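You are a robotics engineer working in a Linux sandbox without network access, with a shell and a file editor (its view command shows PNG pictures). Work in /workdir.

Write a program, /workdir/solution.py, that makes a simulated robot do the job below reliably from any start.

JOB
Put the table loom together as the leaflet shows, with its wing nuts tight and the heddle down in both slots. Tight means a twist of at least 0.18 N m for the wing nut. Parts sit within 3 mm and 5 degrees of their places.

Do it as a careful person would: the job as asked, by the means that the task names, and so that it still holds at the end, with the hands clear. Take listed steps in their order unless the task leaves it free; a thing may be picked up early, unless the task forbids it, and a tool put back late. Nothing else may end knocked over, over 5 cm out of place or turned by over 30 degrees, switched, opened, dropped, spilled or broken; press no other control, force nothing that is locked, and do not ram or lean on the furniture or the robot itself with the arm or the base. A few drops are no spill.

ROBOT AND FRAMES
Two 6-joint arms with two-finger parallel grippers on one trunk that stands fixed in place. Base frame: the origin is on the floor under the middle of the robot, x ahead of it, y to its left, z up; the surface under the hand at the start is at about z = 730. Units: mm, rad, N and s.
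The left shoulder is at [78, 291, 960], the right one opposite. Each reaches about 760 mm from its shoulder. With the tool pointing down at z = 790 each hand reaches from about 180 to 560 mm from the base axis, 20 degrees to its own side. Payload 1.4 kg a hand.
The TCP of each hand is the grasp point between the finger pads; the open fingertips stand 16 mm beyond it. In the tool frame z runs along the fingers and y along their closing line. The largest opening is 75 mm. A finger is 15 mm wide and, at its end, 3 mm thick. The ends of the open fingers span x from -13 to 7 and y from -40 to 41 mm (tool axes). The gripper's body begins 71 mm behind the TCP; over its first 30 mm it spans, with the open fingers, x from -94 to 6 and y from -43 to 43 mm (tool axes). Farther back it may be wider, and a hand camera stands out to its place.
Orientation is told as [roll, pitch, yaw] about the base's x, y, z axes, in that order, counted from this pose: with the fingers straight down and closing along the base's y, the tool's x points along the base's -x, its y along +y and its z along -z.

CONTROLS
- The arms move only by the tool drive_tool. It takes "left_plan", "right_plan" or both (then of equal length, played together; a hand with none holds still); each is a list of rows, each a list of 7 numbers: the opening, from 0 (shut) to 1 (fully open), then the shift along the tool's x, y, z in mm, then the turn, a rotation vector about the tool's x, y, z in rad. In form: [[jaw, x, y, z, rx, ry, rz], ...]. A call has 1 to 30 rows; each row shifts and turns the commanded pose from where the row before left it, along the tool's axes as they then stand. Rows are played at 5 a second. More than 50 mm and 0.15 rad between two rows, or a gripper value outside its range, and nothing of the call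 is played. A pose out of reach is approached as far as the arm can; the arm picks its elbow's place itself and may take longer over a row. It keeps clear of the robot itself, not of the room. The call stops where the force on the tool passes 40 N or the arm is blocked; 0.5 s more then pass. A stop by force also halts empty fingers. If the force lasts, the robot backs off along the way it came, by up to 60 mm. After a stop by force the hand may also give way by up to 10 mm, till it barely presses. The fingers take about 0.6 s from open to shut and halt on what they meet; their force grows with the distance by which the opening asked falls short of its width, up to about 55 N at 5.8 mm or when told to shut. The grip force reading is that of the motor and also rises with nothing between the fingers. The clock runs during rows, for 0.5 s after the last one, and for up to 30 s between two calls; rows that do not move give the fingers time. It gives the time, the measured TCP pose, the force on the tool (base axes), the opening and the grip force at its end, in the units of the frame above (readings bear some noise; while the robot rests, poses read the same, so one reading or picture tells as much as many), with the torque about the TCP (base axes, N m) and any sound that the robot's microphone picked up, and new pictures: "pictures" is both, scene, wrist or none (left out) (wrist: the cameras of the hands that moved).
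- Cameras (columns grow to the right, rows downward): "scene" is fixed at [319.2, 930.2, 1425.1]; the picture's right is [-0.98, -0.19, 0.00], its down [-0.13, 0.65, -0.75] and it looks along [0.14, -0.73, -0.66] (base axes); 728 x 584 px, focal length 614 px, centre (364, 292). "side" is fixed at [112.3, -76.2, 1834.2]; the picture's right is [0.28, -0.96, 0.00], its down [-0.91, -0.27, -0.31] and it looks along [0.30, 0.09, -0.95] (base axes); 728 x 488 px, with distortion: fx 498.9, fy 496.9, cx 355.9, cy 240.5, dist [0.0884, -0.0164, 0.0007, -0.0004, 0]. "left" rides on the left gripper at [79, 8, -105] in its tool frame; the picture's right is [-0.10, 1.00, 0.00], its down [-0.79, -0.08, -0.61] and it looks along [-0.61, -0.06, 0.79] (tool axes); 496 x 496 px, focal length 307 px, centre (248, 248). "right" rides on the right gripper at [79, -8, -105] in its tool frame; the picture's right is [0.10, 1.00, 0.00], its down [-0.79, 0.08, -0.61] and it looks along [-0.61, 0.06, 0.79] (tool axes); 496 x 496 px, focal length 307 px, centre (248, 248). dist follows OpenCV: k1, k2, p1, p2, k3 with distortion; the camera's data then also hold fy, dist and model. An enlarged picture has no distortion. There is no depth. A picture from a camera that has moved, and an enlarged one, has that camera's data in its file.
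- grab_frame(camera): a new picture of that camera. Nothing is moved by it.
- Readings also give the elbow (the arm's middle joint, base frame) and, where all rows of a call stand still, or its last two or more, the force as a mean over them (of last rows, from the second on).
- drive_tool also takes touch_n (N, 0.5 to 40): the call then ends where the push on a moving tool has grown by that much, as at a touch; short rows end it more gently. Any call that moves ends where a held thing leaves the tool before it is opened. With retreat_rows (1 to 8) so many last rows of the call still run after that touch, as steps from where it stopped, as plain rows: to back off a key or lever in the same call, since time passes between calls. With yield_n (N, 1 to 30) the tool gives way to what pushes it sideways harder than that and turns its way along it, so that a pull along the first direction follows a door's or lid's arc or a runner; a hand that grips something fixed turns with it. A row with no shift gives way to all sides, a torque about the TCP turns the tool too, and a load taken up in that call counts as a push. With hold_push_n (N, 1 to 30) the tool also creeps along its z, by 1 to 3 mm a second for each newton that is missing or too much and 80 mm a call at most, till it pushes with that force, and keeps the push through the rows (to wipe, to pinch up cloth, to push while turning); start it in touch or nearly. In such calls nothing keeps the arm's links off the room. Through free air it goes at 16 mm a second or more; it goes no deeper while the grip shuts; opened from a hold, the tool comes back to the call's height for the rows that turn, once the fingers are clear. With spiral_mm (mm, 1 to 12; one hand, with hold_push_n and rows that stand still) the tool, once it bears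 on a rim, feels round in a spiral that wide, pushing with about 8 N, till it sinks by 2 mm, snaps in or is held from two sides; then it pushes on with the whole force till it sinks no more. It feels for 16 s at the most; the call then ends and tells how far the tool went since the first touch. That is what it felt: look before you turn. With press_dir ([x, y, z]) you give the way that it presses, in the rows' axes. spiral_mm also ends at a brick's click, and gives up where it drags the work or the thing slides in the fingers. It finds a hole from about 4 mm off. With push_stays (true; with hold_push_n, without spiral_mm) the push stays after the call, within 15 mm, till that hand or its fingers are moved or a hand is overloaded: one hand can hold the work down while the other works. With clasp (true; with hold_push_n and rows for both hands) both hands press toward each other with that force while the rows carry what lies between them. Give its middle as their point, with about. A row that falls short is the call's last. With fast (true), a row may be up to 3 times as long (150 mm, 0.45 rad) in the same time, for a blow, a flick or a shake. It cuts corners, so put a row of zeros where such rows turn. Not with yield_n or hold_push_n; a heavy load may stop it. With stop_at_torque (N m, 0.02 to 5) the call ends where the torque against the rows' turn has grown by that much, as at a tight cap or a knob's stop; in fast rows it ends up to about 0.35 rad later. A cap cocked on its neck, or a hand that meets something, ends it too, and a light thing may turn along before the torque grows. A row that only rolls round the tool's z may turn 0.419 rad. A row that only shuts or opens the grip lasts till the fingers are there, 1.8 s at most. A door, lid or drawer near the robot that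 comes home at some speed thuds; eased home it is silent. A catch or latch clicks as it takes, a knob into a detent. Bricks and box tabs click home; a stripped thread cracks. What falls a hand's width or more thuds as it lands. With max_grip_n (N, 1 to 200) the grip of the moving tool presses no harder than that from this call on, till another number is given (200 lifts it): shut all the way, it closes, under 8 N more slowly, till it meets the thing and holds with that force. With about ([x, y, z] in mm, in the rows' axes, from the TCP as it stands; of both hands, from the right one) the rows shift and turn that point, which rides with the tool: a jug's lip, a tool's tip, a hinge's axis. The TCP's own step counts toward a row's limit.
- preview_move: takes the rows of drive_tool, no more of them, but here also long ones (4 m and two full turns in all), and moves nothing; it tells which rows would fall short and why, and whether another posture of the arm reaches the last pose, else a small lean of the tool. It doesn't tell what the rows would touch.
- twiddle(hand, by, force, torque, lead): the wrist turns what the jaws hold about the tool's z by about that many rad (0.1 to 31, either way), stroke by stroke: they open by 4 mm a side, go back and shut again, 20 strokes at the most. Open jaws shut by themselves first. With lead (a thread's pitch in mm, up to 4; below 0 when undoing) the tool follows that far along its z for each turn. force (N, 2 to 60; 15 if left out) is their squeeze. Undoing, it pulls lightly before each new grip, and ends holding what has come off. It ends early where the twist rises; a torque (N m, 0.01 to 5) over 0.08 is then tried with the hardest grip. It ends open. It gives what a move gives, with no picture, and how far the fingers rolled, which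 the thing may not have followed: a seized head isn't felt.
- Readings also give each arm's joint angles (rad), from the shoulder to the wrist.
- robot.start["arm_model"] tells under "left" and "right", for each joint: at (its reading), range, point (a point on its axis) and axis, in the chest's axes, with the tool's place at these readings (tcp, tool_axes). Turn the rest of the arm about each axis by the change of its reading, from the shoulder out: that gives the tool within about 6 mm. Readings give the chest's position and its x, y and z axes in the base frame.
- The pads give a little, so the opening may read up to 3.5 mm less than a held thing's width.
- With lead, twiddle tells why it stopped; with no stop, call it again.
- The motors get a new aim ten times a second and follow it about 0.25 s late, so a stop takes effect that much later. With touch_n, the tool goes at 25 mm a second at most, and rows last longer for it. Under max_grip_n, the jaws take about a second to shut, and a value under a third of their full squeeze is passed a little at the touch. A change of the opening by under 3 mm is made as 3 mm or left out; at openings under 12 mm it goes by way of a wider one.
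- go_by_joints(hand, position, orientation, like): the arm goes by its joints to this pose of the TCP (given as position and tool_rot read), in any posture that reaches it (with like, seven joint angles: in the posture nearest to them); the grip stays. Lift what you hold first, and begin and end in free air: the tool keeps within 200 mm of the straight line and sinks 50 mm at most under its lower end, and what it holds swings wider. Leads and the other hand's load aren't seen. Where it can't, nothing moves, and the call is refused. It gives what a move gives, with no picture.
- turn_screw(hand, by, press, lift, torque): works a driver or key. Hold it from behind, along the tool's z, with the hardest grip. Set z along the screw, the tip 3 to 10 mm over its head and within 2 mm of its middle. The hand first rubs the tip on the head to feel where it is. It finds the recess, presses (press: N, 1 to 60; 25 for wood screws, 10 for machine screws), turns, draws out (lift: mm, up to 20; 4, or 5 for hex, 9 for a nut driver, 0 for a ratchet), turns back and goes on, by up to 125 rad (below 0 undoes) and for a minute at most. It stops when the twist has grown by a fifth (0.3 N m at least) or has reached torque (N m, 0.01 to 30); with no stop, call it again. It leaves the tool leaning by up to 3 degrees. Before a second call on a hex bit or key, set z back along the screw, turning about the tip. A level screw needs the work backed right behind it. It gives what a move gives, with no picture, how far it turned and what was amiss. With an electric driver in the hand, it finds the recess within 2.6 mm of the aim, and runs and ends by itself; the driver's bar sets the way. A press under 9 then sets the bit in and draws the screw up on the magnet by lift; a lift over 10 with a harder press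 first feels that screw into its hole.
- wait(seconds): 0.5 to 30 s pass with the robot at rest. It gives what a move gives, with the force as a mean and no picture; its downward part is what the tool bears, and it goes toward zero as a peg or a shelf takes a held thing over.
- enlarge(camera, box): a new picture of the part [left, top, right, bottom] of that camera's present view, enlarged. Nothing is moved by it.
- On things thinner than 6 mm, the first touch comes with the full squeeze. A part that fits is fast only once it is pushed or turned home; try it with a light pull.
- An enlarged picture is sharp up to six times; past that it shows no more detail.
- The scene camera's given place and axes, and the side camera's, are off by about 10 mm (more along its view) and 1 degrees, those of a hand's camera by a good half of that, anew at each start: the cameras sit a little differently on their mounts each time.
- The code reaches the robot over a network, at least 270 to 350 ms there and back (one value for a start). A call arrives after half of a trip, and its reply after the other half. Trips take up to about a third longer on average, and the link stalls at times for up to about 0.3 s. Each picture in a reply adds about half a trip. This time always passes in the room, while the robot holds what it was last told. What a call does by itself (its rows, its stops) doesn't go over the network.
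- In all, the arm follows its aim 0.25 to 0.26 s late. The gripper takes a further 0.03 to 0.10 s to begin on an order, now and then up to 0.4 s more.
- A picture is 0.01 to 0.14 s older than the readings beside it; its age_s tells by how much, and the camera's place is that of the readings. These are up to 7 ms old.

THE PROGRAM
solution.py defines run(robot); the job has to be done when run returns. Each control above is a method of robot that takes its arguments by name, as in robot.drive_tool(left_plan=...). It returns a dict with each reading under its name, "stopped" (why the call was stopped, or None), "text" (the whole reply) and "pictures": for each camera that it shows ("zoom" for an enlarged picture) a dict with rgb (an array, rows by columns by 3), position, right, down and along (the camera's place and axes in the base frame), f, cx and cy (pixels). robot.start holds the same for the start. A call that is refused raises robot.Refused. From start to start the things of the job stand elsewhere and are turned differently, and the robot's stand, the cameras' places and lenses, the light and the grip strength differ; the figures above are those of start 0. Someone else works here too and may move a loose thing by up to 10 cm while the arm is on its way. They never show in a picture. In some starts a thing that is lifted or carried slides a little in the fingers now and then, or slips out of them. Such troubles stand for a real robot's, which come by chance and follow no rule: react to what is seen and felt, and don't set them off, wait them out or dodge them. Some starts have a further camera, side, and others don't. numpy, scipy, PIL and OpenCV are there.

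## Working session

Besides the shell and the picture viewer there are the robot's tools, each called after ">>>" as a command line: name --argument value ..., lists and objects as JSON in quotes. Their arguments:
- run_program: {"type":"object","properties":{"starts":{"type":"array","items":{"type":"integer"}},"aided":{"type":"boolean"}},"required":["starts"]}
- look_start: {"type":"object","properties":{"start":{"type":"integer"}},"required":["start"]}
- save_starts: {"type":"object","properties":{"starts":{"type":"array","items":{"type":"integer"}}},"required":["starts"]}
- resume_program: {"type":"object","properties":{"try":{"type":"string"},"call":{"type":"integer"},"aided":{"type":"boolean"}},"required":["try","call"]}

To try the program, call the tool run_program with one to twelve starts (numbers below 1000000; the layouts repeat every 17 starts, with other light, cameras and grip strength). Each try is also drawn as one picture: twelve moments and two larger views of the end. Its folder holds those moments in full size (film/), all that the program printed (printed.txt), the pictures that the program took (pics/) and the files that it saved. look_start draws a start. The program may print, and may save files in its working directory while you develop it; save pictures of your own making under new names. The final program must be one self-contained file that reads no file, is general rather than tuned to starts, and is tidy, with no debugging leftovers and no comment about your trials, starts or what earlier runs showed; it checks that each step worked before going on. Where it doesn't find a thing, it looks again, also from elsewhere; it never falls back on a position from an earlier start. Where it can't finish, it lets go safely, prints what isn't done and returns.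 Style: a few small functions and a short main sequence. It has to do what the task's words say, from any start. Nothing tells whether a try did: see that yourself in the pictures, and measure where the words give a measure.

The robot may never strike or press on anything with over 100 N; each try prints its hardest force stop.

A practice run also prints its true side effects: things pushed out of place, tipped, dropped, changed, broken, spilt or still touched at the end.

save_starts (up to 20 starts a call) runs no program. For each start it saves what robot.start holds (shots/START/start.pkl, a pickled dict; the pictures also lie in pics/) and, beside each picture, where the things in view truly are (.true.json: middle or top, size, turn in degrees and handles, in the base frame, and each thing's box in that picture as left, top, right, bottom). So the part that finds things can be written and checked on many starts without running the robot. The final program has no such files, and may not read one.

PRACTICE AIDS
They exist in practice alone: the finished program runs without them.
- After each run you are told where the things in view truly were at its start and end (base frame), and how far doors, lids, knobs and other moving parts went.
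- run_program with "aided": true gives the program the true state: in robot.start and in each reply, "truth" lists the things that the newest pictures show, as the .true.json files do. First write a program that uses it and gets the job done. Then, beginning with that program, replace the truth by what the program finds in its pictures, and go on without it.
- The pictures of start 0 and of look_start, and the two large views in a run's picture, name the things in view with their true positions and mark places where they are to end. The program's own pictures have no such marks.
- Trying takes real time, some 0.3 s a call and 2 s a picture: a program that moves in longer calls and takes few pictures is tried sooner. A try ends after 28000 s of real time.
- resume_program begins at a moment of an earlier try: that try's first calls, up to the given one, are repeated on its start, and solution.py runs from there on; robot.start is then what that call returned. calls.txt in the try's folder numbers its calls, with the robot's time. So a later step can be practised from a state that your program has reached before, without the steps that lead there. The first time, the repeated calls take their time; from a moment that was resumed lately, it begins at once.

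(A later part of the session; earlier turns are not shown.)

>>> run_program --starts '[1751,1752,1753,1754,1756,1757,1760,1762,1763,1764,1765,1766]' --aided true

```text
start 1751: the program ran to its end; ended at 2527 s after 908 calls; force stops 0; side effects: none; picture: runs/044_start1751/film.png
truly, at the start (base frame, mm): loom bed middle [427.0, 194.0, 770.0], turned -96.0 degrees; frame riser middle [474.0, 21.0, 737.0], turned 82.0 degrees; frame riser middle [318.0, -149.0, 737.0], turned 143.0 degrees; frame riser middle [478.0, -78.0, 737.0], turned -104.0 degrees; frame riser middle [400.0, -36.0, 737.0], turned -21.0 degrees; side rail middle [574.0, 489.0, 746.0], turned -81.0 degrees; side rail middle [569.0, 577.0, 746.0], turned -104.0 degrees; warp beam middle [563.0, 369.0, 741.0], turned -1.0 degrees; warp beam middle [482.0, 424.0, 741.0], turned 4.0 degrees; heddle block middle [411.0, 13.0, 751.0], turned 89.0 degrees; heddle block middle [531.0, -130.0, 751.0], turned -89.0 degrees; rigid heddle middle [634.0, 206.0, 772.0], turned -67.0 degrees; wound shuttle middle [383.0, -288.0, 739.0], turned -173.0 degrees; wing nut middle [619.0, 37.0, 739.0], turned 157.0 degrees; wing nut middle [755.0, -104.0, 739.0], turned 136.0 degrees; wing nut middle [385.0, -177.0, 739.0], turned -39.0 degrees
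truly, at the end (base frame, mm): loom bed middle [424.0, 197.0, 770.0], turned -97.0 degrees; frame riser middle [521.0, 291.0, 757.0], turned 12.0 degrees; frame riser middle [497.0, 83.0, 757.0], turned 174.0 degrees; frame riser middle [328.0, 103.0, 757.0], turned -62.0 degrees; frame riser middle [351.0, 311.0, 757.0], turned 107.0 degrees; side rail middle [413.0, 93.0, 780.0], turned -96.0 degrees; side rail middle [437.0, 301.0, 780.0], turned -96.0 degrees; warp beam middle [509.0, 187.0, 793.0], turned -97.0 degrees; warp beam middle [340.0, 207.0, 793.0], turned -97.0 degrees; heddle block middle [436.0, 302.0, 803.0], turned 84.0 degrees; heddle block middle [413.0, 93.0, 803.0], turned -96.0 degrees; rigid heddle middle [424.0, 197.0, 794.0], turned -97.0 degrees; wound shuttle middle [386.0, 201.0, 759.0], turned -96.0 degrees; wing nut middle [521.0, 292.0, 807.0], turned 23.0 degrees; wing nut middle [497.0, 83.0, 807.0], turned 3.0 degrees; wing nut middle [328.0, 103.0, 807.0], turned -91.0 degrees
The loom is put together.

start 1752: the program ran to its end; ended at 2358 s after 865 calls; force stops 0; side effects: none; picture: runs/044_start1752/film.png
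truly, at the start (base frame, mm): loom bed middle [339.0, 69.0, 770.0], turned -16.0 degrees; frame riser middle [411.0, -158.0, 737.0], turned -62.0 degrees; frame riser middle [359.0, -117.0, 737.0], turned -27.0 degrees; frame riser middle [298.0, -141.0, 737.0], turned -138.0 degrees; frame riser middle [306.0, -360.0, 737.0], turned -72.0 degrees; side rail middle [332.0, 377.0, 746.0], turned 84.0 degrees; side rail middle [366.0, 479.0, 746.0], turned 66.0 degrees; warp beam middle [347.0, 267.0, 741.0], turned 1.0 degrees; warp beam middle [385.0, 316.0, 741.0], turned 3.0 degrees; heddle block middle [313.0, -254.0, 751.0], turned -61.0 degrees; heddle block middle [572.0, -3.0, 751.0], turned -26.0 degrees; rigid heddle middle [557.0, 154.0, 772.0], turned -79.0 degrees; wound shuttle middle [560.0, -278.0, 739.0], turned -91.0 degrees; wing nut middle [516.0, -131.0, 739.0], turned -16.0 degrees; wing nut middle [502.0, -311.0, 739.0], turned -76.0 degrees; wing nut middle [378.0, -410.0, 739.0], turned 122.0 degrees
truly, at the end (base frame, mm): loom bed middle [335.0, 67.0, 770.0], turned -17.0 degrees; frame riser middle [210.0, 17.0, 757.0], turned -55.0 degrees; frame riser middle [261.0, 180.0, 757.0], turned 54.0 degrees; frame riser middle [460.0, 117.0, 757.0], turned 165.0 degrees; frame riser middle [411.0, -45.0, 757.0], turned 22.0 degrees; side rail middle [235.0, 98.0, 780.0], turned 163.0 degrees; side rail middle [436.0, 36.0, 780.0], turned -17.0 degrees; warp beam middle [310.0, -14.0, 793.0], turned -17.0 degrees; warp beam middle [361.0, 148.0, 793.0], turned -17.0 degrees; heddle block middle [235.0, 98.0, 803.0], turned -17.0 degrees; heddle block middle [436.0, 36.0, 803.0], turned -17.0 degrees; rigid heddle middle [337.0, 67.0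, 794.0], turned -17.0 degrees; wound shuttle middle [323.0, 30.0, 759.0], turned -18.0 degrees; wing nut middle [260.0, 179.0, 807.0], turned -28.0 degrees; wing nut middle [410.0, -45.0, 807.0], turned -5.0 degrees; wing nut middle [210.0, 17.0, 807.0], turned 84.0 degrees
Looking again: the hand does not get at the block.
Looking again: the heddle does not go on.
The loom is put together.

start 1753: the program ran to its end; ended at 1064 s after 386 calls; force stops 0; side effects: none; picture: runs/044_start1753/film.png
truly, at the start (base frame, mm): loom bed middle [322.0, 173.0, 770.0], turned -5.0 degrees; frame riser middle [383.0, -45.0, 737.0], turned -23.0 degrees; frame riser middle [482.0, -211.0, 737.0], turned 137.0 degrees; frame riser middle [402.0, -237.0, 737.0], turned 150.0 degrees; frame riser middle [438.0, 2.0, 737.0], turned -73.0 degrees; side rail middle [307.0, 497.0, 746.0], turned -87.0 degrees; side rail middle [413.0, 588.0, 746.0], turned -63.0 degrees; warp beam middle [359.0, 378.0, 741.0], turned -178.0 degrees; warp beam middle [348.0, 445.0, 741.0], turned 0.0 degrees; heddle block middle [390.0, -130.0, 751.0], turned -165.0 degrees; heddle block middle [308.0, -22.0, 751.0], turned 102.0 degrees; rigid heddle middle [533.0, 147.0, 772.0], turned -101.0 degrees; wound shuttle middle [551.0, -76.0, 739.0], turned -75.0 degrees; wing nut middle [220.0, -15.0, 739.0], turned -149.0 degrees; wing nut middle [204.0, -159.0, 739.0], turned 37.0 degrees; wing nut middle [266.0, -277.0, 739.0], turned -89.0 degrees
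truly, at the end (base frame, mm): loom bed middle [348.0, 180.0, 770.0], turned -8.0 degrees; frame riser middle [464.0, 250.0, 757.0], turned -42.0 degrees; frame riser middle [233.0, 110.0, 757.0], turned 60.0 degrees; frame riser middle [441.0, 82.0, 757.0], turned -167.0 degrees; frame riser middle [256.0, 279.0, 757.0], turned 13.0 degrees; side rail middle [307.0, 497.0, 746.0], turned -87.0 degrees; side rail middle [452.0, 166.0, 780.0], turned 172.0 degrees; warp beam middle [359.0, 378.0, 741.0], turned -178.0 degrees; warp beam middle [348.0, 445.0, 741.0], turned 0.0 degrees; heddle block middle [390.0, -130.0, 751.0], turned -165.0 degrees; heddle block middle [308.0, -22.0, 751.0], turned 102.0 degrees; rigid heddle middle [533.0, 147.0, 772.0], turned -101.0 degrees; wound shuttle middle [343.0, 142.0, 759.0], turned -8.0 degrees; wing nut middle [220.0, -15.0, 739.0], turned -149.0 degrees; wing nut middle [204.0, -159.0, 739.0], turned 37.0 degrees; wing nut middle [266.0, -277.0, 739.0], turned -89.0 degrees
Looking again: the shuttle is not where it should be.
Looking again: the rail is out of reach.
Looking again: the rail is out of reach.
Looking again: the rail is out of reach.
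Not done: 1 x rail, 2 x beam, 4 x nut, 2 x block, 1 x heddle

start 1754: the program ran to its end; ended at 2485 s after 897 calls; force stops 0; side effects: none; picture: runs/044_start1754/film.png
truly, at the start (base frame, mm): loom bed middle [388.0, 97.0, 770.0], turned -99.0 degrees; frame riser middle [449.0, -236.0, 737.0], turned -68.0 degrees; frame riser middle [517.0, -110.0, 737.0], turned 152.0 degrees; frame riser middle [303.0, -335.0, 737.0], turned -118.0 degrees; frame riser middle [283.0, -224.0, 737.0], turned 70.0 degrees; side rail middle [419.0, 514.0, 746.0], turned 78.0 degrees; side rail middle [378.0, 411.0, 746.0], turned -109.0 degrees; warp beam middle [443.0, 281.0, 741.0], turned 179.0 degrees; warp beam middle [562.0, 325.0, 741.0], turned 1.0 degrees; heddle block middle [648.0, 156.0, 751.0], turned 169.0 degrees; heddle block middle [266.0, -105.0, 751.0], turned 8.0 degrees; rigid heddle middle [584.0, 78.0, 772.0], turned -84.0 degrees; wound shuttle middle [612.0, -165.0, 739.0], turned 1.0 degrees; wing nut middle [316.0, -103.0, 739.0], turned 60.0 degrees; wing nut middle [552.0, -318.0, 739.0], turned 12.0 degrees; wing nut middle [354.0, -251.0, 739.0], turned 176.0 degrees
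truly, at the end (base frame, mm): loom bed middle [387.0, 98.0, 770.0], turned -99.0 degrees; frame riser middle [455.0, -19.0, 757.0], turned 54.0 degrees; frame riser middle [321.0, 216.0, 757.0], turned -161.0 degrees; frame riser middle [286.0, 8.0, 757.0], turned -58.0 degrees; frame riser middle [489.0, 188.0, 757.0], turned 124.0 degrees; side rail middle [371.0, -5.0, 780.0], turned 81.0 degrees; side rail middle [405.0, 202.0, 780.0], turned -100.0 degrees; warp beam middle [304.0, 112.0, 793.0], turned 81.0 degrees; warp beam middle [471.0, 85.0, 793.0], turned -99.0 degrees; heddle block middle [405.0, 202.0, 803.0], turned -99.0 degrees; heddle block middle [371.0, -5.0, 803.0], turned 81.0 degrees; rigid heddle middle [389.0, 100.0, 794.0], turned -99.0 degrees; wound shuttle middle [350.0, 105.0, 759.0], turned 81.0 degrees; wing nut middle [488.0, 188.0, 807.0], turned 123.0 degrees; wing nut middle [321.0, 216.0, 807.0], turned -35.0 degrees; wing nut middle [454.0, -19.0, 807.0], turned -164.0 degrees
Looking again: the arm was stopped on its way.
Looking again: the beam does not go on.
The loom is put together.

start 1756: the program ran to its end; ended at 2566 s after 940 calls; force stops 0; side effects: none; picture: runs/044_start1756/film.png
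truly, at the start (base frame, mm): loom bed middle [467.0, 0.0, 770.0], turned -89.0 degrees; frame riser middle [353.0, -341.0, 737.0], turned 180.0 degrees; frame riser middle [306.0, -256.0, 737.0], turned 13.0 degrees; frame riser middle [319.0, 56.0, 737.0], turned -107.0 degrees; frame riser middle [368.0, -198.0, 737.0], turned -86.0 degrees; side rail middle [462.0, 366.0, 746.0], turned -98.0 degrees; side rail middle [401.0, 440.0, 746.0], turned 96.0 degrees; warp beam middle [562.0, 194.0, 741.0], turned 6.0 degrees; warp beam middle [518.0, 291.0, 741.0], turned -2.0 degrees; heddle block middle [446.0, -193.0, 751.0], turned -86.0 degrees; heddle block middle [523.0, -296.0, 751.0], turned -129.0 degrees; rigid heddle middle [637.0, 22.0, 772.0], turned -82.0 degrees; wound shuttle middle [619.0, -227.0, 739.0], turned -92.0 degrees; wing nut middle [685.0, -339.0, 739.0], turned 57.0 degrees; wing nut middle [692.0, -231.0, 739.0], turned -3.0 degrees; wing nut middle [413.0, -282.0, 739.0], turned 147.0 degrees
truly, at the end (base frame, mm): loom bed middle [466.0, 1.0, 770.0], turned -88.0 degrees; frame riser middle [385.0, -106.0, 757.0], turned 111.0 degrees; frame riser middle [555.0, -101.0, 757.0], turned -84.0 degrees; frame riser middle [377.0, 103.0, 757.0], turned -18.0 degrees; frame riser middle [548.0, 109.0, 757.0], turned -38.0 degrees; side rail middle [470.0, -104.0, 780.0], turned -88.0 degrees; side rail middle [462.0, 106.0, 780.0], turned 92.0 degrees; warp beam middle [551.0, 4.0, 793.0], turned -88.0 degrees; warp beam middle [381.0, -2.0, 793.0], turned -88.0 degrees; heddle block middle [470.0, -104.0, 803.0], turned -88.0 degrees; heddle block middle [463.0, 106.0, 803.0], turned -88.0 degrees; rigid heddle middle [467.0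, 2.0, 794.0], turned -88.0 degrees; wound shuttle middle [427.0, -1.0, 759.0], turned -88.0 degrees; wing nut middle [547.0, 109.0, 807.0], turned 79.0 degrees; wing nut middle [554.0, -101.0, 807.0], turned -20.0 degrees; wing nut middle [384.0, -107.0, 807.0], turned 163.0 degrees
Looking again: the hand does not get at the shuttle.
The loom is put together.

start 1757: the program ran to its end; ended at 1480 s after 552 calls; force stops 0; side effects: none; picture: runs/044_start1757/film.png
truly, at the start (base frame, mm): loom bed middle [476.0, 27.0, 770.0], turned -89.0 degrees; frame riser middle [376.0, -371.0, 737.0], turned -86.0 degrees; frame riser middle [642.0, -385.0, 737.0], turned -25.0 degrees; frame riser middle [327.0, -237.0, 737.0], turned -37.0 degrees; frame riser middle [644.0, -197.0, 737.0], turned 145.0 degrees; side rail middle [458.0, 298.0, 746.0], turned 91.0 degrees; side rail middle [442.0, 403.0, 746.0], turned -115.0 degrees; warp beam middle [417.0, 210.0, 741.0], turned -3.0 degrees; warp beam middle [646.0, 341.0, 741.0], turned -85.0 degrees; heddle block middle [366.0, -303.0, 751.0], turned 93.0 degrees; heddle block middle [377.0, -184.0, 751.0], turned -168.0 degrees; rigid heddle middle [672.0, 26.0, 772.0], turned -110.0 degrees; wound shuttle middle [494.0, -203.0, 739.0], turned 171.0 degrees; wing nut middle [610.0, -282.0, 739.0], turned 32.0 degrees; wing nut middle [652.0, -124.0, 739.0], turned 58.0 degrees; wing nut middle [315.0, -126.0, 739.0], turned 132.0 degrees
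truly, at the end (base frame, mm): loom bed middle [464.0, 28.0, 770.0], turned -89.0 degrees; frame riser middle [380.0, -78.0, 757.0], turned -40.0 degrees; frame riser middle [378.0, 133.0, 757.0], turned 18.0 degrees; frame riser middle [548.0, 134.0, 757.0], turned 10.0 degrees; frame riser middle [550.0, -75.0, 757.0], turned 120.0 degrees; side rail middle [465.0, -77.0, 780.0], turned 90.0 degrees; side rail middle [462.0, 133.0, 780.0], turned -89.0 degrees; warp beam middle [379.0, 27.0, 793.0], turned -89.0 degrees; warp beam middle [548.0, 29.0, 793.0], turned 91.0 degrees; heddle block middle [366.0, -303.0, 751.0], turned 93.0 degrees; heddle block middle [377.0, -184.0, 751.0], turned -168.0 degrees; rigid heddle middle [672.0, 26.0, 772.0], turned -110.0 degrees; wound shuttle middle [425.0, 28.0, 759.0], turned -89.0 degrees; wing nut middle [610.0, -282.0, 739.0], turned 32.0 degrees; wing nut middle [652.0, -124.0, 739.0], turned 58.0 degrees; wing nut middle [315.0, -126.0, 739.0], turned 132.0 degrees
Looking again: the hand does not get at the riser.
Looking again: the beam is not where it should be.
Looking again: the beam does not go on.
Looking again: the hand does not get at the nut.
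Not done: 4 x nut, 2 x block, 1 x heddle

start 1760: the program ran to its end; ended at 2111 s after 796 calls; force stops 0; side effects: none; picture: runs/044_start1760/film.png
truly, at the start (base frame, mm): loom bed middle [453.0, 116.0, 770.0], turned 108.0 degrees; frame riser middle [387.0, -123.0, 737.0], turned -178.0 degrees; frame riser middle [723.0, -122.0, 737.0], turned -105.0 degrees; frame riser middle [422.0, -313.0, 737.0], turned -93.0 degrees; frame riser middle [463.0, -203.0, 737.0], turned 38.0 degrees; side rail middle [476.0, 440.0, 746.0], turned -86.0 degrees; side rail middle [474.0, 520.0, 746.0], turned -78.0 degrees; warp beam middle [479.0, 332.0, 741.0], turned 0.0 degrees; warp beam middle [553.0, 391.0, 741.0], turned 0.0 degrees; heddle block middle [372.0, -177.0, 751.0], turned 13.0 degrees; heddle block middle [536.0, -133.0, 751.0], turned -5.0 degrees; rigid heddle middle [673.0, 199.0, 772.0], turned -74.0 degrees; wound shuttle middle [638.0, -32.0, 739.0], turned 91.0 degrees; wing nut middle [503.0, -194.0, 739.0], turned 91.0 degrees; wing nut middle [478.0, -346.0, 739.0], turned 43.0 degrees; wing nut middle [478.0, -102.0, 739.0], turned -134.0 degrees
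truly, at the end (base frame, mm): loom bed middle [438.0, 116.0, 770.0], turned 106.0 degrees; frame riser middle [490.0, 240.0, 757.0], turned 116.0 degrees; frame riser middle [550.0, 39.0, 757.0], turned 89.0 degrees; frame riser middle [387.0, -8.0, 757.0], turned -62.0 degrees; frame riser middle [327.0, 192.0, 757.0], turned 96.0 degrees; side rail middle [469.0, 15.0, 780.0], turned -74.0 degrees; side rail middle [409.0, 216.0, 780.0], turned -73.0 degrees; warp beam middle [357.0, 92.0, 793.0], turned -73.0 degrees; warp beam middle [520.0, 139.0, 793.0], turned -74.0 degrees; heddle block middle [372.0, -177.0, 751.0], turned 13.0 degrees; heddle block middle [536.0, -133.0, 751.0], turned -5.0 degrees; rigid heddle middle [673.0, 199.0, 772.0], turned -74.0 degrees; wound shuttle middle [476.0, 128.0, 759.0], turned 107.0 degrees; wing nut middle [544.0, 30.0, 807.0], turned 22.0 degrees; wing nut middle [387.0, -9.0, 807.0], turned -4.0 degrees; wing nut middle [327.0, 192.0, 807.0], turned 177.0 degrees
Looking again: the nut is not where it should be.
Looking again: a nut is not found.
Looking again: a nut is not found.
Looking again: a nut is not found.
Not done: 1 x nut, 2 x block, 1 x heddle

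start 1762: the program ran to its end; ended at 2713 s after 1011 calls; force stops 0; side effects: none; picture: runs/044_start1762/film.png
truly, at the start (base frame, mm): loom bed middle [453.0, -14.0, 770.0], turned 87.0 degrees; frame riser middle [476.0, -215.0, 737.0], turned -10.0 degrees; frame riser middle [445.0, -287.0, 737.0], turned 101.0 degrees; frame riser middle [345.0, -224.0, 737.0], turned 104.0 degrees; frame riser middle [363.0, -425.0, 737.0], turned 11.0 degrees; side rail middle [408.0, 297.0, 746.0], turned -82.0 degrees; side rail middle [640.0, 315.0, 746.0], turned -92.0 degrees; warp beam middle [475.0, 155.0, 741.0], turned -2.0 degrees; warp beam middle [472.0, 219.0, 741.0], turned -4.0 degrees; heddle block middle [604.0, -97.0, 751.0], turned 5.0 degrees; heddle block middle [451.0, -357.0, 751.0], turned -171.0 degrees; rigid heddle middle [659.0, 39.0, 772.0], turned -94.0 degrees; wound shuttle middle [642.0, -253.0, 739.0], turned -164.0 degrees; wing nut middle [301.0, -305.0, 739.0], turned 19.0 degrees; wing nut middle [394.0, -226.0, 739.0], turned 91.0 degrees; wing nut middle [386.0, -274.0, 739.0], turned -90.0 degrees
truly, at the end (base frame, mm): loom bed middle [453.0, -12.0, 770.0], turned 87.0 degrees; frame riser middle [532.0, -122.0, 757.0], turned 7.0 degrees; frame riser middle [374.0, 97.0, 757.0], turned -113.0 degrees; frame riser middle [544.0, 87.0, 757.0], turned 143.0 degrees; frame riser middle [362.0, -112.0, 757.0], turned 23.0 degrees; side rail middle [459.0, 93.0, 780.0], turned -93.0 degrees; side rail middle [447.0, -117.0, 780.0], turned -93.0 degrees; warp beam middle [538.0, -17.0, 793.0], turned 87.0 degrees; warp beam middle [368.0, -7.0, 793.0], turned -94.0 degrees; heddle block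 middle [459.0, 93.0, 803.0], turned 87.0 degrees; heddle block middle [448.0, -117.0, 803.0], turned 87.0 degrees; rigid heddle middle [454.0, -12.0, 794.0], turned 87.0 degrees; wound shuttle middle [491.0, -15.0, 759.0], turned -93.0 degrees; wing nut middle [374.0, 98.0, 807.0], turned 104.0 degrees; wing nut middle [362.0, -112.0, 807.0], turned -25.0 degrees; wing nut middle [531.0, -122.0, 807.0], turned 149.0 degrees
Looking again: the heddle does not go on.
Looking again: the heddle does not go on.
Looking again: the heddle does not go on.
The loom is put together.

start 1763: the program ran to its end; ended at 1352 s after 505 calls; force stops 0; side effects: none; picture: runs/044_start1763/film.png
truly, at the start (base frame, mm): loom bed middle [471.0, 119.0, 770.0], turned -94.0 degrees; frame riser middle [624.0, 21.0, 737.0], turned 176.0 degrees; frame riser middle [457.0, -151.0, 737.0], turned -48.0 degrees; frame riser middle [428.0, -265.0, 737.0], turned 53.0 degrees; frame riser middle [502.0, -228.0, 737.0], turned 70.0 degrees; side rail middle [511.0, 482.0, 746.0], turned -108.0 degrees; side rail middle [524.0, 565.0, 746.0], turned -96.0 degrees; warp beam middle [474.0, 326.0, 741.0], turned -2.0 degrees; warp beam middle [464.0, 380.0, 741.0], turned -3.0 degrees; heddle block middle [567.0, -135.0, 751.0], turned -25.0 degrees; heddle block middle [354.0, -66.0, 751.0], turned 174.0 degrees; rigid heddle middle [648.0, 208.0, 772.0], turned -88.0 degrees; wound shuttle middle [647.0, -199.0, 739.0], turned 74.0 degrees; wing nut middle [553.0, -48.0, 739.0], turned 174.0 degrees; wing nut middle [386.0, -133.0, 739.0], turned 3.0 degrees; wing nut middle [403.0, -61.0, 739.0], turned -109.0 degrees
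truly, at the end (base frame, mm): loom bed middle [468.0, 130.0, 770.0], turned -98.0 degrees; frame riser middle [567.0, 223.0, 757.0], turned -135.0 degrees; frame riser middle [398.0, 246.0, 757.0], turned -10.0 degrees; frame riser middle [538.0, 15.0, 757.0], turned 85.0 degrees; frame riser middle [370.0, 37.0, 757.0], turned 177.0 degrees; side rail middle [482.0, 235.0, 780.0], turned -98.0 degrees; side rail middle [453.0, -32.0, 742.0], turned 84.0 degrees; warp beam middle [474.0, 326.0, 741.0], turned -2.0 degrees; warp beam middle [464.0, 380.0, 741.0], turned -3.0 degrees; heddle block middle [567.0, -135.0, 751.0], turned -25.0 degrees; heddle block middle [354.0, -66.0, 751.0], turned 174.0 degrees; rigid heddle middle [648.0, 208.0, 772.0], turned -88.0 degrees; wound shuttle middle [429.0, 135.0, 759.0], turned 82.0 degrees; wing nut middle [323.0, -121.0, 739.0], turned -69.0 degrees; wing nut middle [386.0, -133.0, 739.0], turned 3.0 degrees; wing nut middle [403.0, -61.0, 739.0], turned -109.0 degrees
Looking again: the arm was stopped on its way.
Looking again: the rail does not go on.
Looking again: the rail is not where it should be.
Looking again: the hand does not get at the rail.
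Not done: 1 x rail, 2 x beam, 4 x nut, 2 x block, 1 x heddle

start 1764: the program ran to its end; ended at 2078 s after 770 calls; force stops 0; side effects: none; picture: runs/044_start1764/film.png
truly, at the start (base frame, mm): loom bed middle [522.0, 100.0, 770.0], turned -93.0 degrees; frame riser middle [492.0, -407.0, 737.0], turned 33.0 degrees; frame riser middle [453.0, -360.0, 737.0], turned -83.0 degrees; frame riser middle [373.0, 74.0, 737.0], turned -139.0 degrees; frame riser middle [794.0, -228.0, 737.0], turned 78.0 degrees; side rail middle [518.0, 391.0, 746.0], turned -87.0 degrees; side rail middle [613.0, 475.0, 746.0], turned -98.0 degrees; warp beam middle [558.0, 273.0, 741.0], turned -4.0 degrees; warp beam middle [530.0, 337.0, 741.0], turned -2.0 degrees; heddle block middle [489.0, -255.0, 751.0], turned 114.0 degrees; heddle block middle [505.0, -141.0, 751.0], turned -72.0 degrees; rigid heddle middle [688.0, 73.0, 772.0], turned -91.0 degrees; wound shuttle middle [644.0, -217.0, 739.0], turned -77.0 degrees; wing nut middle [371.0, -29.0, 739.0], turned -86.0 degrees; wing nut middle [442.0, -91.0, 739.0], turned 132.0 degrees; wing nut middle [418.0, -293.0, 739.0], turned -80.0 degrees
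truly, at the end (base frame, mm): loom bed middle [452.0, 98.0, 770.0], turned -94.0 degrees; frame riser middle [530.0, -13.0, 757.0], turned 73.0 degrees; frame riser middle [360.0, 0.0, 757.0], turned 28.0 degrees; frame riser middle [375.0, 210.0, 757.0], turned -122.0 degrees; frame riser middle [545.0, 196.0, 757.0], turned 59.0 degrees; side rail middle [461.0, 203.0, 780.0], turned -94.0 degrees; side rail middle [445.0, -7.0, 780.0], turned -94.0 degrees; warp beam middle [537.0, 91.0, 793.0], turned -94.0 degrees; warp beam middle [368.0, 105.0, 793.0], turned -94.0 degrees; heddle block middle [489.0, -255.0, 751.0], turned 114.0 degrees; heddle block middle [505.0, -141.0, 751.0], turned -72.0 degrees; rigid heddle middle [688.0, 73.0, 772.0], turned -91.0 degrees; wound shuttle middle [414.0, 100.0, 759.0], turned 85.0 degrees; wing nut middle [376.0, 209.0, 807.0], turned -130.0 degrees; wing nut middle [426.0, -116.0, 736.0], turned 140.0 degrees; wing nut middle [360.0, 0.0, 807.0], turned -4.0 degrees
Looking again: the hand does not get at the shuttle.
Looking again: the nut is not in the hand.
Looking again: the nut is not in the hand.
Looking again: the nut is not where it should be.
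Not done: 2 x nut, 2 x block, 1 x heddle

start 1765: the program ran to its end; ended at 2666 s after 1019 calls; force stops 2, the hardest at 40 N; side effects: none; picture: runs/044_start1765/film.png
truly, at the start (base frame, mm): loom bed middle [470.0, 25.0, 770.0], turned -90.0 degrees; frame riser middle [561.0, -145.0, 737.0], turned -157.0 degrees; frame riser middle [420.0, -362.0, 737.0], turned 169.0 degrees; frame riser middle [324.0, -314.0, 737.0], turned -89.0 degrees; frame riser middle [459.0, -159.0, 737.0], turned 127.0 degrees; side rail middle [500.0, 328.0, 746.0], turned -93.0 degrees; side rail middle [484.0, 385.0, 746.0], turned -92.0 degrees; warp beam middle [502.0, 453.0, 741.0], turned 179.0 degrees; warp beam middle [553.0, 246.0, 741.0], turned -6.0 degrees; heddle block middle [394.0, -441.0, 751.0], turned -163.0 degrees; heddle block middle [449.0, -248.0, 751.0], turned -132.0 degrees; rigid heddle middle [653.0, 46.0, 772.0], turned -83.0 degrees; wound shuttle middle [591.0, -227.0, 739.0], turned -163.0 degrees; wing nut middle [321.0, 43.0, 739.0], turned -155.0 degrees; wing nut middle [717.0, -155.0, 739.0], turned -51.0 degrees; wing nut middle [365.0, -248.0, 739.0], turned -93.0 degrees
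truly, at the end (base frame, mm): loom bed middle [469.0, 25.0, 770.0], turned -91.0 degrees; frame riser middle [553.0, -81.0, 757.0], turned -93.0 degrees; frame riser middle [385.0, 132.0, 757.0], turned -61.0 degrees; frame riser middle [383.0, -79.0, 757.0], turned 46.0 degrees; frame riser middle [556.0, 129.0, 757.0], turned 159.0 degrees; side rail middle [468.0, -80.0, 780.0], turned -91.0 degrees; side rail middle [471.0, 130.0, 780.0], turned -90.0 degrees; warp beam middle [384.0, 26.0, 793.0], turned 89.0 degrees; warp beam middle [554.0, 24.0, 793.0], turned -91.0 degrees; heddle block middle [471.0, 130.0, 803.0], turned -91.0 degrees; heddle block middle [467.0, -80.0, 803.0], turned -90.0 degrees; rigid heddle middle [421.0, 378.0, 764.0], turned 1.0 degrees; wound shuttle middle [430.0, 26.0, 759.0], turned -91.0 degrees; wing nut middle [385.0, 131.0, 807.0], turned -72.0 degrees; wing nut middle [555.0, 129.0, 807.0], turned -131.0 degrees; wing nut middle [383.0, -79.0, 807.0], turned 4.0 degrees
Looking again: the hand does not get at the shuttle.
Looking again: the nut is not in the hand.
Looking again: the hand does not get at the nut.
Looking again: the heddle does not go on.
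Not done: 1 x heddle

start 1766: the program ran to its end; ended at 1941 s after 703 calls; force stops 0; side effects: none; picture: runs/044_start1766/film.png
truly, at the start (base frame, mm): loom bed middle [370.0, 89.0, 770.0], turned -90.0 degrees; frame riser middle [273.0, -96.0, 737.0], turned -165.0 degrees; frame riser middle [347.0, -183.0, 737.0], turned -114.0 degrees; frame riser middle [438.0, -367.0, 737.0], turned 69.0 degrees; frame riser middle [411.0, -207.0, 737.0], turned 169.0 degrees; side rail middle [352.0, 393.0, 746.0], turned -88.0 degrees; side rail middle [313.0, 493.0, 746.0], turned -91.0 degrees; warp beam middle [361.0, 267.0, 741.0], turned 0.0 degrees; warp beam middle [337.0, 330.0, 741.0], turned -7.0 degrees; heddle block middle [275.0, -285.0, 751.0], turned -36.0 degrees; heddle block middle [222.0, -25.0, 751.0], turned 24.0 degrees; rigid heddle middle [536.0, 145.0, 772.0], turned -80.0 degrees; wound shuttle middle [542.0, -187.0, 739.0], turned -55.0 degrees; wing nut middle [302.0, -401.0, 739.0], turned -78.0 degrees; wing nut middle [417.0, -144.0, 739.0], turned -72.0 degrees; wing nut middle [366.0, -125.0, 739.0], turned -117.0 degrees
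truly, at the end (base frame, mm): loom bed middle [367.0, 88.0, 770.0], turned -91.0 degrees; frame riser middle [284.0, 194.0, 757.0], turned -119.0 degrees; frame riser middle [454.0, 192.0, 757.0], turned -82.0 degrees; frame riser middle [281.0, -17.0, 757.0], turned 45.0 degrees; frame riser middle [452.0, -18.0, 757.0], turned 131.0 degrees; side rail middle [366.0, -17.0, 780.0], turned -90.0 degrees; side rail middle [369.0, 192.0, 780.0], turned -91.0 degrees; warp beam middle [283.0, 89.0, 793.0], turned -91.0 degrees; warp beam middle [453.0, 88.0, 793.0], turned -91.0 degrees; heddle block middle [275.0, -285.0, 751.0], turned -36.0 degrees; heddle block middle [287.0, -162.0, 751.0], turned 134.0 degrees; rigid heddle middle [536.0, 145.0, 772.0], turned -80.0 degrees; wound shuttle middle [328.0, 88.0, 759.0], turned 90.0 degrees; wing nut middle [281.0, -16.0, 807.0], turned 21.0 degrees; wing nut middle [451.0, -18.0, 807.0], turned 83.0 degrees; wing nut middle [454.0, 192.0, 807.0], turned 110.0 degrees
Looking again: the block is not where it should be.
Looking again: the shuttle is not where it should be.
Looking again: the nut is not where it should be.
Looking again: the nut is not where it should be.
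Not done: 1 x nut, 2 x block, 1 x heddle
```

```bash
cd /workdir; for s in 1752 1753 1754 1756; do echo "=== $s"; grep -n -B9 "TROUBLE" runs/044_start$s/notes.txt | grep -v "  show" | cut -c1-200; done
```

```text
=== 1752
658-inspect block [-4.28 -1.78 -6.58] 3.95 0.39 0.39
660-at grasp [4.96 1.5  4.02] [ 8.09  3.45 11.33] F [-9.2, -4.3, 1.4]
661-inspect block [ 1.53 -4.37  1.65] -0.79 0.68 0.65
663-at grasp [-1.19 -3.24  0.05] [-0.88  1.6   7.44] F [-4.2, -1.6, 1.8]
664-inspect block [-3.68  2.17  0.4 ] -7.0 0.61 0.56
666-at grasp [-2.32  3.18  5.58] [ 2.73  2.51 13.2 ] F [1.5, 1.2, -0.1]
667:TROUBLE the hand does not get at the block call 684 bed[335, 67, 770] -17/0; riser[210, 17, 757] -55/0; riser[261, 180, 757] 55/0; riser[460, 117, 757] 165/0; riser[411, -45, 757] 22/0; rail[235, 
--
766-   held 0.43 [-9.14  0.35  8.97 -0.08  0.15 -0.21] 7.0
767-   bed 0.69 [-0.42 -0.44  0.12  0.01 -0.06 -0.09]
769-stroke heddle 0 [12.69  0.92  4.3   0.17 -1.93  0.43] [0.97 7.64] F [0.4, 1.4, 12.4] err [12.3  0.7  6.3  6. ]
770-   end -1.0 [0.01 0.01] [-11.5]
771-   held 0.42 [-9.62  0.36  9.11 -0.12  0.15 -0.36] 6.8
772-   bed 0.69 [-0.18 -0.14 -0.14  0.02 -0.02 -0.03]
774-stroke heddle 0 [12.45 -0.47  4.93  0.07 -2.45  0.07] [0.7  9.16] F [1.3, 0.2, 13.0] err [12.8  0.5  6.9  6. ]
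775:TROUBLE the heddle does not go on call 787 bed[335, 67, 770] -17/0; riser[210, 17, 757] -55/0; riser[261, 180, 757] 55/0; riser[460, 117, 757] 165/0; riser[411, -45, 757] 22/0; rail[235, 98, 780] 
=== 1753
34-towed [12.14 -0.29  0.01] F [-8.2, 2.0, 1.0]
35-towed [ 3.69 -2.17 -0.29] F [-9.2, 1.6, 2.2]
36-towed [ 2.95 -1.68  0.28] F [-9.0, 2.7, 1.8]
37-   bed 0.77 [ 1.81 -0.65  0.59 -0.08 -0.13  0.22]
38-bed now [349.63 179.03] -7.87
40-PLAN shuttle right [550. -82.] [ 300. -140.  730.] 0.9 0.88 call 81 t 7687.38
41-inspect shuttle [ 6.71  3.48 -1.87] 3.45 0.11 0
43:TROUBLE the shuttle is not where it should be call 86 bed[348, 180, 770] -8/0; riser[383, -45, 737] -23/0; riser[482, -211, 737] 137/0; riser[402, -237, 737] 150/0; riser[438, 2, 737] -73/0; rail[3
--
230-lag [-1.41 -0.94 -1.14]
231-   held 0.62 [-0.31  0.26 -0.48 -0.01  0.92 -0.3 ] 23.3
232-   bed 0.66 [-0.79 -0.53  0.52  0.    0.04  0.1 ]
234-stroke rail 0 [  0.78  -1.38 -11.25   0.41   0.37  -0.1 ] [-10.72 -11.78] F [0.6, 0.4, 1.6] err [-1.6 -0.5 -0.2  1. ]
235-home 0 [-1.03  0.75 -0.4   0.49  0.57 -0.13] F [0.0, 0.1, 3.7] False
236-   bed 0.66 [ 0.21  1.32  1.79  0.05 -0.34 -0.04]
237-misfit rail 0.78 [ 0.33 -0.21  0.45  0.14  0.47 -0.41] ['rail[452, 166, 780] 172/0']
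239:TROUBLE the rail is out of reach call 310 bed[348, 180, 770] -8/0; riser[464, 250, 757] -42/0; riser[233, 110, 757] 60/0; riser[441, 82, 757] -167/0; riser[256, 279, 757] 13/0; rail[307, 497, 746]
--
244-found block [307. -26. 730.] 0.51
245-found beam [347. 443. 730.] 0.49
246-found block [ 388. -135.  730.] 0.45
247-spare heddle [272. 486. 738.] 0.45
248-found nut [224. -80. 730.] 0.39
249-found nut [ 263. -284.  730.] 0.37
250-found nut [ 198. -167.  730.] 0.36
251-spare heddle [486. 149. 738.] 0.26
252-found rail [518. 130. 730.] 0.21
253:TROUBLE the rail is out of reach call 345 bed[348, 180, 770] -8/0; riser[464, 250, 757] -42/0; riser[233, 110, 757] 60/0; riser[441, 82, 757] -167/0; riser[256, 279, 757] 13/0; rail[307, 497, 746]
--
258-found beam [347. 443. 730.] 0.51
259-found nut [219. -18. 730.] 0.5
260-found nut [226. -79. 730.] 0.44
261-found block [ 387. -134.  730.] 0.43
262-found nut [ 262. -283.  730.] 0.34
263-spare heddle [290. 486. 738.] 0.33
264-found nut [ 197. -167.  730.] 0.32
265-spare heddle [485. 141. 738.] 0.27
266-found rail [518. 126. 730.] 0.22
267:TROUBLE the rail is out of reach call 381 bed[348, 180, 770] -8/0; riser[464, 250, 757] -42/0; riser[233, 110, 757] 60/0; riser[441, 82, 757] -167/0; riser[256, 279, 757] 13/0; rail[307, 497, 746]
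=== 1754
200-at grasp [ 0.39 -1.15 -3.04] [-1.33 -0.62 -3.  ] F [-0.3, 0.2, 2.3]
201-inspect beam [ 0.16 -2.32 -0.21] -0.25 0.83 0
203-at grasp [ 1.98 -1.23 -0.89] [ 0.5   0.64 -0.67] F [-2.0, 0.1, 1.2]
204-gripped 25.4 26.0
205-lifted 25.4
206-TEXT 260 ['heard: thud']
207-HALT stopped in row 11 (left hand): the held thing left the tool; the commanded pose is now the measured one []
208:TROUBLE the arm was stopped on its way call 260 bed[388, 97, 770] -99/0; riser[456, -20, 757] 54/0; riser[321, 215, 757] -160/0; riser[288, 6, 757] -58/0; riser[489, 187, 757] 124/0; rail[372, -6,
--
293-stroke beam 15 [ 0.61  3.16 -1.14  0.5   0.15 -0.52] [-0.88 -1.41] F [0.5, -0.3, 6.8] err [ 4.4  0.6 -1.6  1. ]
294-   held 0.83 [-2.81  0.11  3.16 -0.08  4.69 -0.06] 25.2
295-   bed 0.66 [ 0.79  0.08  0.95 -0.03 -0.01 -0.54]
297-stroke beam 16 [-1.67 -3.39 -2.16  0.11 -0.33 -0.17] [-2.75 -1.57] F [2.4, 0.3, 7.7] err [ 4.2 -0.5 -2.7  1. ]
298-   held 0.84 [-3.18  0.12  3.33 -0.1   4.85 -0.04] 25.2
299-   bed 0.66 [ 0.9  -1.04  0.03  0.05 -0.48  0.36]
301-stroke beam 17 [ 2.17  4.79 -1.34  0.5   0.2  -0.91] [-0.96 -1.71] F [5.5, -0.4, 7.0] err [ 5.1  1.1 -1.8  1. ]
302:TROUBLE the beam does not go on call 349 bed[388, 97, 770] -99/0; riser[456, -20, 757] 54/0; riser[321, 215, 757] -160/0; riser[288, 6, 757] -58/0; riser[489, 187, 757] 124/0; rail[372, -6, 780] 8
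=== 1756
28-inspect shuttle [ 0.13 -0.49 -2.88] -0.07 0.53 0
30-at grasp [-0.3  -0.68 -4.34] [-0.73  0.04 -5.  ] F [-3.4, 0.3, 0.7]
31-inspect shuttle [ 0.11  0.02 -4.84] -0.06 0.52 0
33-at grasp [-0.58  0.24 -6.04] [-1.4  0.3 -5.6] F [-2.8, 0.2, 1.3]
34-inspect shuttle [-0.23  2.07 -4.8 ] 0.29 0.55 0
36-at grasp [-1.36  0.16 -5.92] [-2.33 -1.66 -6.88] F [-0.8, 0.6, 1.5]
37:TROUBLE the hand does not get at the shuttle call 66 bed[467, 0, 770] -89/0; riser[353, -341, 737] 180/0; riser[306, -256, 737] 13/0; riser[319, 56, 737] -107/0; riser[368, -198, 737] -86/0; rail[4
```

```bash
cd /workdir; for s in 1757 1760 1762 ; do echo "=== $s"; grep -n -B9 "TROUBLE" runs/044_start$s/notes.txt | grep -v "  show" | grep -v "found\|spare" | cut -c1-170; done
```

```text
=== 1757
119-inspect riser [-0.25  2.11 -6.98] 4.55 0.7 0.56
121-at grasp [-1.55  0.26 -8.07] [-2.64 -3.78 -7.88] F [0.5, -0.9, 1.5]
122-inspect riser [-0.23  0.4  -6.25] 1.98 0.69 0.56
124-at grasp [-0.13 -0.07 -7.1 ] [-2.38 -3.9  -7.27] F [0.4, -1.0, 2.2]
125-inspect riser [-0.1   0.01 -6.66] -6.13 0.69 0.56
127-at grasp [ 0.45 -0.35 -7.96] [-1.95 -4.19 -8.21] F [0.3, -0.9, 0.6]
128:TROUBLE the hand does not get at the riser call 178 bed[464, 29, 770] -89/0; riser[379, -78, 757] -39/0; riser[378, 133, 757] 18/0; riser[327, -237, 737] -37/0; riser
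--
253-   bed 0.66 [-0.51  0.38  0.99 -0.08 -0.07  0.05]
254-misfit rail 0.67 [-0.64 -0.17  2.66 -0.12  1.22 -0.15] ['rail[465, -77, 786] 90/4']
256-PLAN beam left [419. 208.] [382.  25. 782.] 0.0 0.04 call 337 t 8073.18
257-inspect beam [-0.12 -5.64 -0.51] 1.33 0.31 0
259-inspect beam [ 1.79 -0.64 -6.88] 0.16 0.25 0
261:TROUBLE the beam is not where it should be call 342 bed[464, 29, 770] -89/0; riser[379, -78, 757] -39/0; riser[378, 133, 757] 18/0; riser[548, 135, 757] 10/0; riser[5
--
385-stroke beam 15 [-0.15 -0.41 -0.8   0.41  0.8   0.38] [ 0.64 -2.24] F [1.3, 0.5, 3.6] err [-2.5  0.5 -1.3  0. ]
386-   held 0.82 [-1.93 -0.1   2.41  0.04 -0.07 -0.16] 25.2
387-   bed 0.69 [-1.43  1.96 -0.38  0.04  0.31  0.17]
389-stroke beam 16 [ 0.02  0.65 -0.65  0.51  0.78 -0.84] [ 0.76 -2.07] F [-5.9, 0.4, 2.7] err [-2.6  0.5 -1.2  0. ]
390-   held 0.81 [-1.9  -0.08  2.36  0.04 -0.13 -0.14] 25.2
391-   bed 0.64 [-0.28 -0.3  -0.26  0.06  0.27  0.04]
393-stroke beam 17 [ 0.58 -0.6  -0.78  0.47  0.66 -0.37] [ 0.41 -1.97] F [2.8, 0.8, 4.6] err [-3.2  0.7 -1.3  0. ]
394:TROUBLE the beam does not go on call 466 bed[464, 28, 770] -89/0; riser[380, -78, 757] -40/0; riser[378, 133, 757] 18/0; riser[548, 134, 757] 10/0; riser[550, -75, 75
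--
436-inspect nut [-0.39 -0.58 -3.57] 0.01 0.59 0.5
438-at grasp [ 1.09 -0.69 -4.74] [-2.95  0.39 -5.08] F [-7.3, 2.1, -0.1]
439-inspect nut [ 0.29 -0.17 -4.74] 0.04 0.56 0.49
441-at grasp [-0.86  0.63 -5.4 ] [-4.5   1.24 -5.45] F [4.4, -1.2, 1.9]
442-inspect nut [ 0.49  2.34 -6.31] 0.24 0.52 0.5
444-at grasp [ 0.38  0.62 -6.97] [-4.49 -0.61 -6.79] F [-3.1, 1.1, 0.6]
445:TROUBLE the hand does not get at the nut call 548 bed[464, 28, 770] -89/0; riser[380, -78, 757] -40/0; riser[378, 133, 757] 18/0; riser[548, 134, 757] 10/0; riser[550
=== 1760
656-   bed 0.68 [ 0.34 -0.18 -0.36 -0.14 -0.51 -0.04]
658-nut 0.19 4.13 61.37 ['nut[544, 30, 807] 22/0']
659-   bed 0.71 [-0.37 -1.44 -1.52 -0.32  0.12  0.17]
661-nut 0.15 4.59 59.27 ['nut[544, 30, 807] 22/0']
662-   bed 0.71 [-2.38  1.95 -0.01 -0.43  0.39 -0.31]
664-nut 0.17 6.62 173.54 ['nut[544, 30, 807] 22/0']
665:TROUBLE the nut is not where it should be call 686 bed[438, 116, 770] 106/0; riser[490, 240, 757] 116/0; riser[550, 39, 757] 89/0; riser[387, -8, 757] -62/0; riser[32
666-   bed 0.65 [ 0.03 -0.01 -1.6   0.05 -0.3  -0.01]
671-   bed 0.66 [ 0.   -0.   -1.68  0.03 -0.32 -0.  ]
676-   bed 0.65 [-0.01  0.02 -1.77  0.04 -0.27 -0.01]
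=== 1762
808-   held 0.53 [ 5.14  0.04 -0.9   0.61 -0.15  1.9 ] 6.9
809-   bed 0.68 [-0.28  0.17 -2.19  0.63  0.19 -0.02]
811-stroke heddle 0 [-2.34 -0.16  7.6   0.62 -0.76 -0.19] [6.3 8.9] F [1.7, -0.2, 9.6] err [14.1  0.6 -8.4 15. ]
812-   end -1.0 [0.01 0.01 0.16 0.3  0.48 0.68 0.75 0.41 0.81 0.78] [5.5]
813-   held 0.56 [ 4.65 -0.09 -0.76  0.64 -0.15  2.  ] 6.9
814-   bed 0.67 [-0.04 -0.02 -2.43  0.55  0.15 -0.01]
816-stroke heddle 0 [-0.8   0.07  7.85  0.63 -0.77  0.03] [6.51 9.18] F [0.9, -0.1, 9.0] err [13.6  0.4 -8.2 15. ]
817:TROUBLE the heddle does not go on call 803 bed[453, -12, 770] 87/0; riser[532, -122, 757] 7/0; riser[374, 97, 757] -113/0; riser[544, 87, 757] 143/0; riser[362, -112,
--
853-   held 0.45 [-0.51 -0.26 -0.33  0.06 -0.06  0.22] 6.9
854-   bed 0.71 [-0.79 -0.07 -1.02  0.04 -0.14  0.03]
856-stroke heddle 30 [ 0.45  1.25 24.25  0.54 -0.23 -0.14] [23.85 24.65] F [0.0, -0.9, 0.5] err [-1.6 -0.5  2.3  1. ]
857-   end -1.0 [0.03 0.   0.12 0.17 0.04 0.06 0.03 0.07 0.12 0.09 0.06 0.12] [0.75]
858-   held 0.47 [-0.52 -0.09 -0.34 -0.09 -0.06  0.24] 6.9
859-   bed 0.7 [-0.65  0.3  -1.83  0.17 -0.03  0.06]
861-stroke heddle 0 [-0.94 -0.87  8.64  1.12  0.25  0.23] [9.06 8.22] F [5.0, -6.3, 11.4] err [-1.9 -0.6  2.6  2. ]
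862:TROUBLE the heddle does not go on call 867 bed[453, -12, 770] 87/0; riser[532, -122, 757] 7/0; riser[374, 97, 757] -113/0; riser[544, 87, 757] 143/0; riser[362, -112,
--
902-   held 0.48 [2.71 0.38 3.7  0.05 0.36 0.07] 6.9
903-   bed 0.68 [-1.15 -0.86 -2.61  0.48 -0.06 -0.25]
905-stroke heddle 30 [-0.21  0.84 31.38 -0.31 -0.47  0.64] [30.58 32.18] F [2.3, 0.7, 8.3] err [18.  -0.3 -3.6  1. ]
906-   end -1.0 [0.07 0.07 0.07 0.23] [8.75]
907-   held 0.34 [10.79 -0.3  -0.26  0.14  0.36  0.41] 7.3
908-   bed 0.65 [-1.65 -0.64 -3.93  0.48  0.22 -0.  ]
910-stroke heddle 0 [ 6.41 -0.9  24.89 -1.13 -3.94 -0.05] [18.09 31.69] F [-0.9, 0.8, 12.4] err [19.5 -0.6  8.9 15. ]
911:TROUBLE the heddle does not go on call 935 bed[453, -12, 770] 87/0; riser[532, -122, 757] 7/0; riser[374, 97, 757] -113/0; riser[544, 87, 757] 143/0; riser[362, -112,
```

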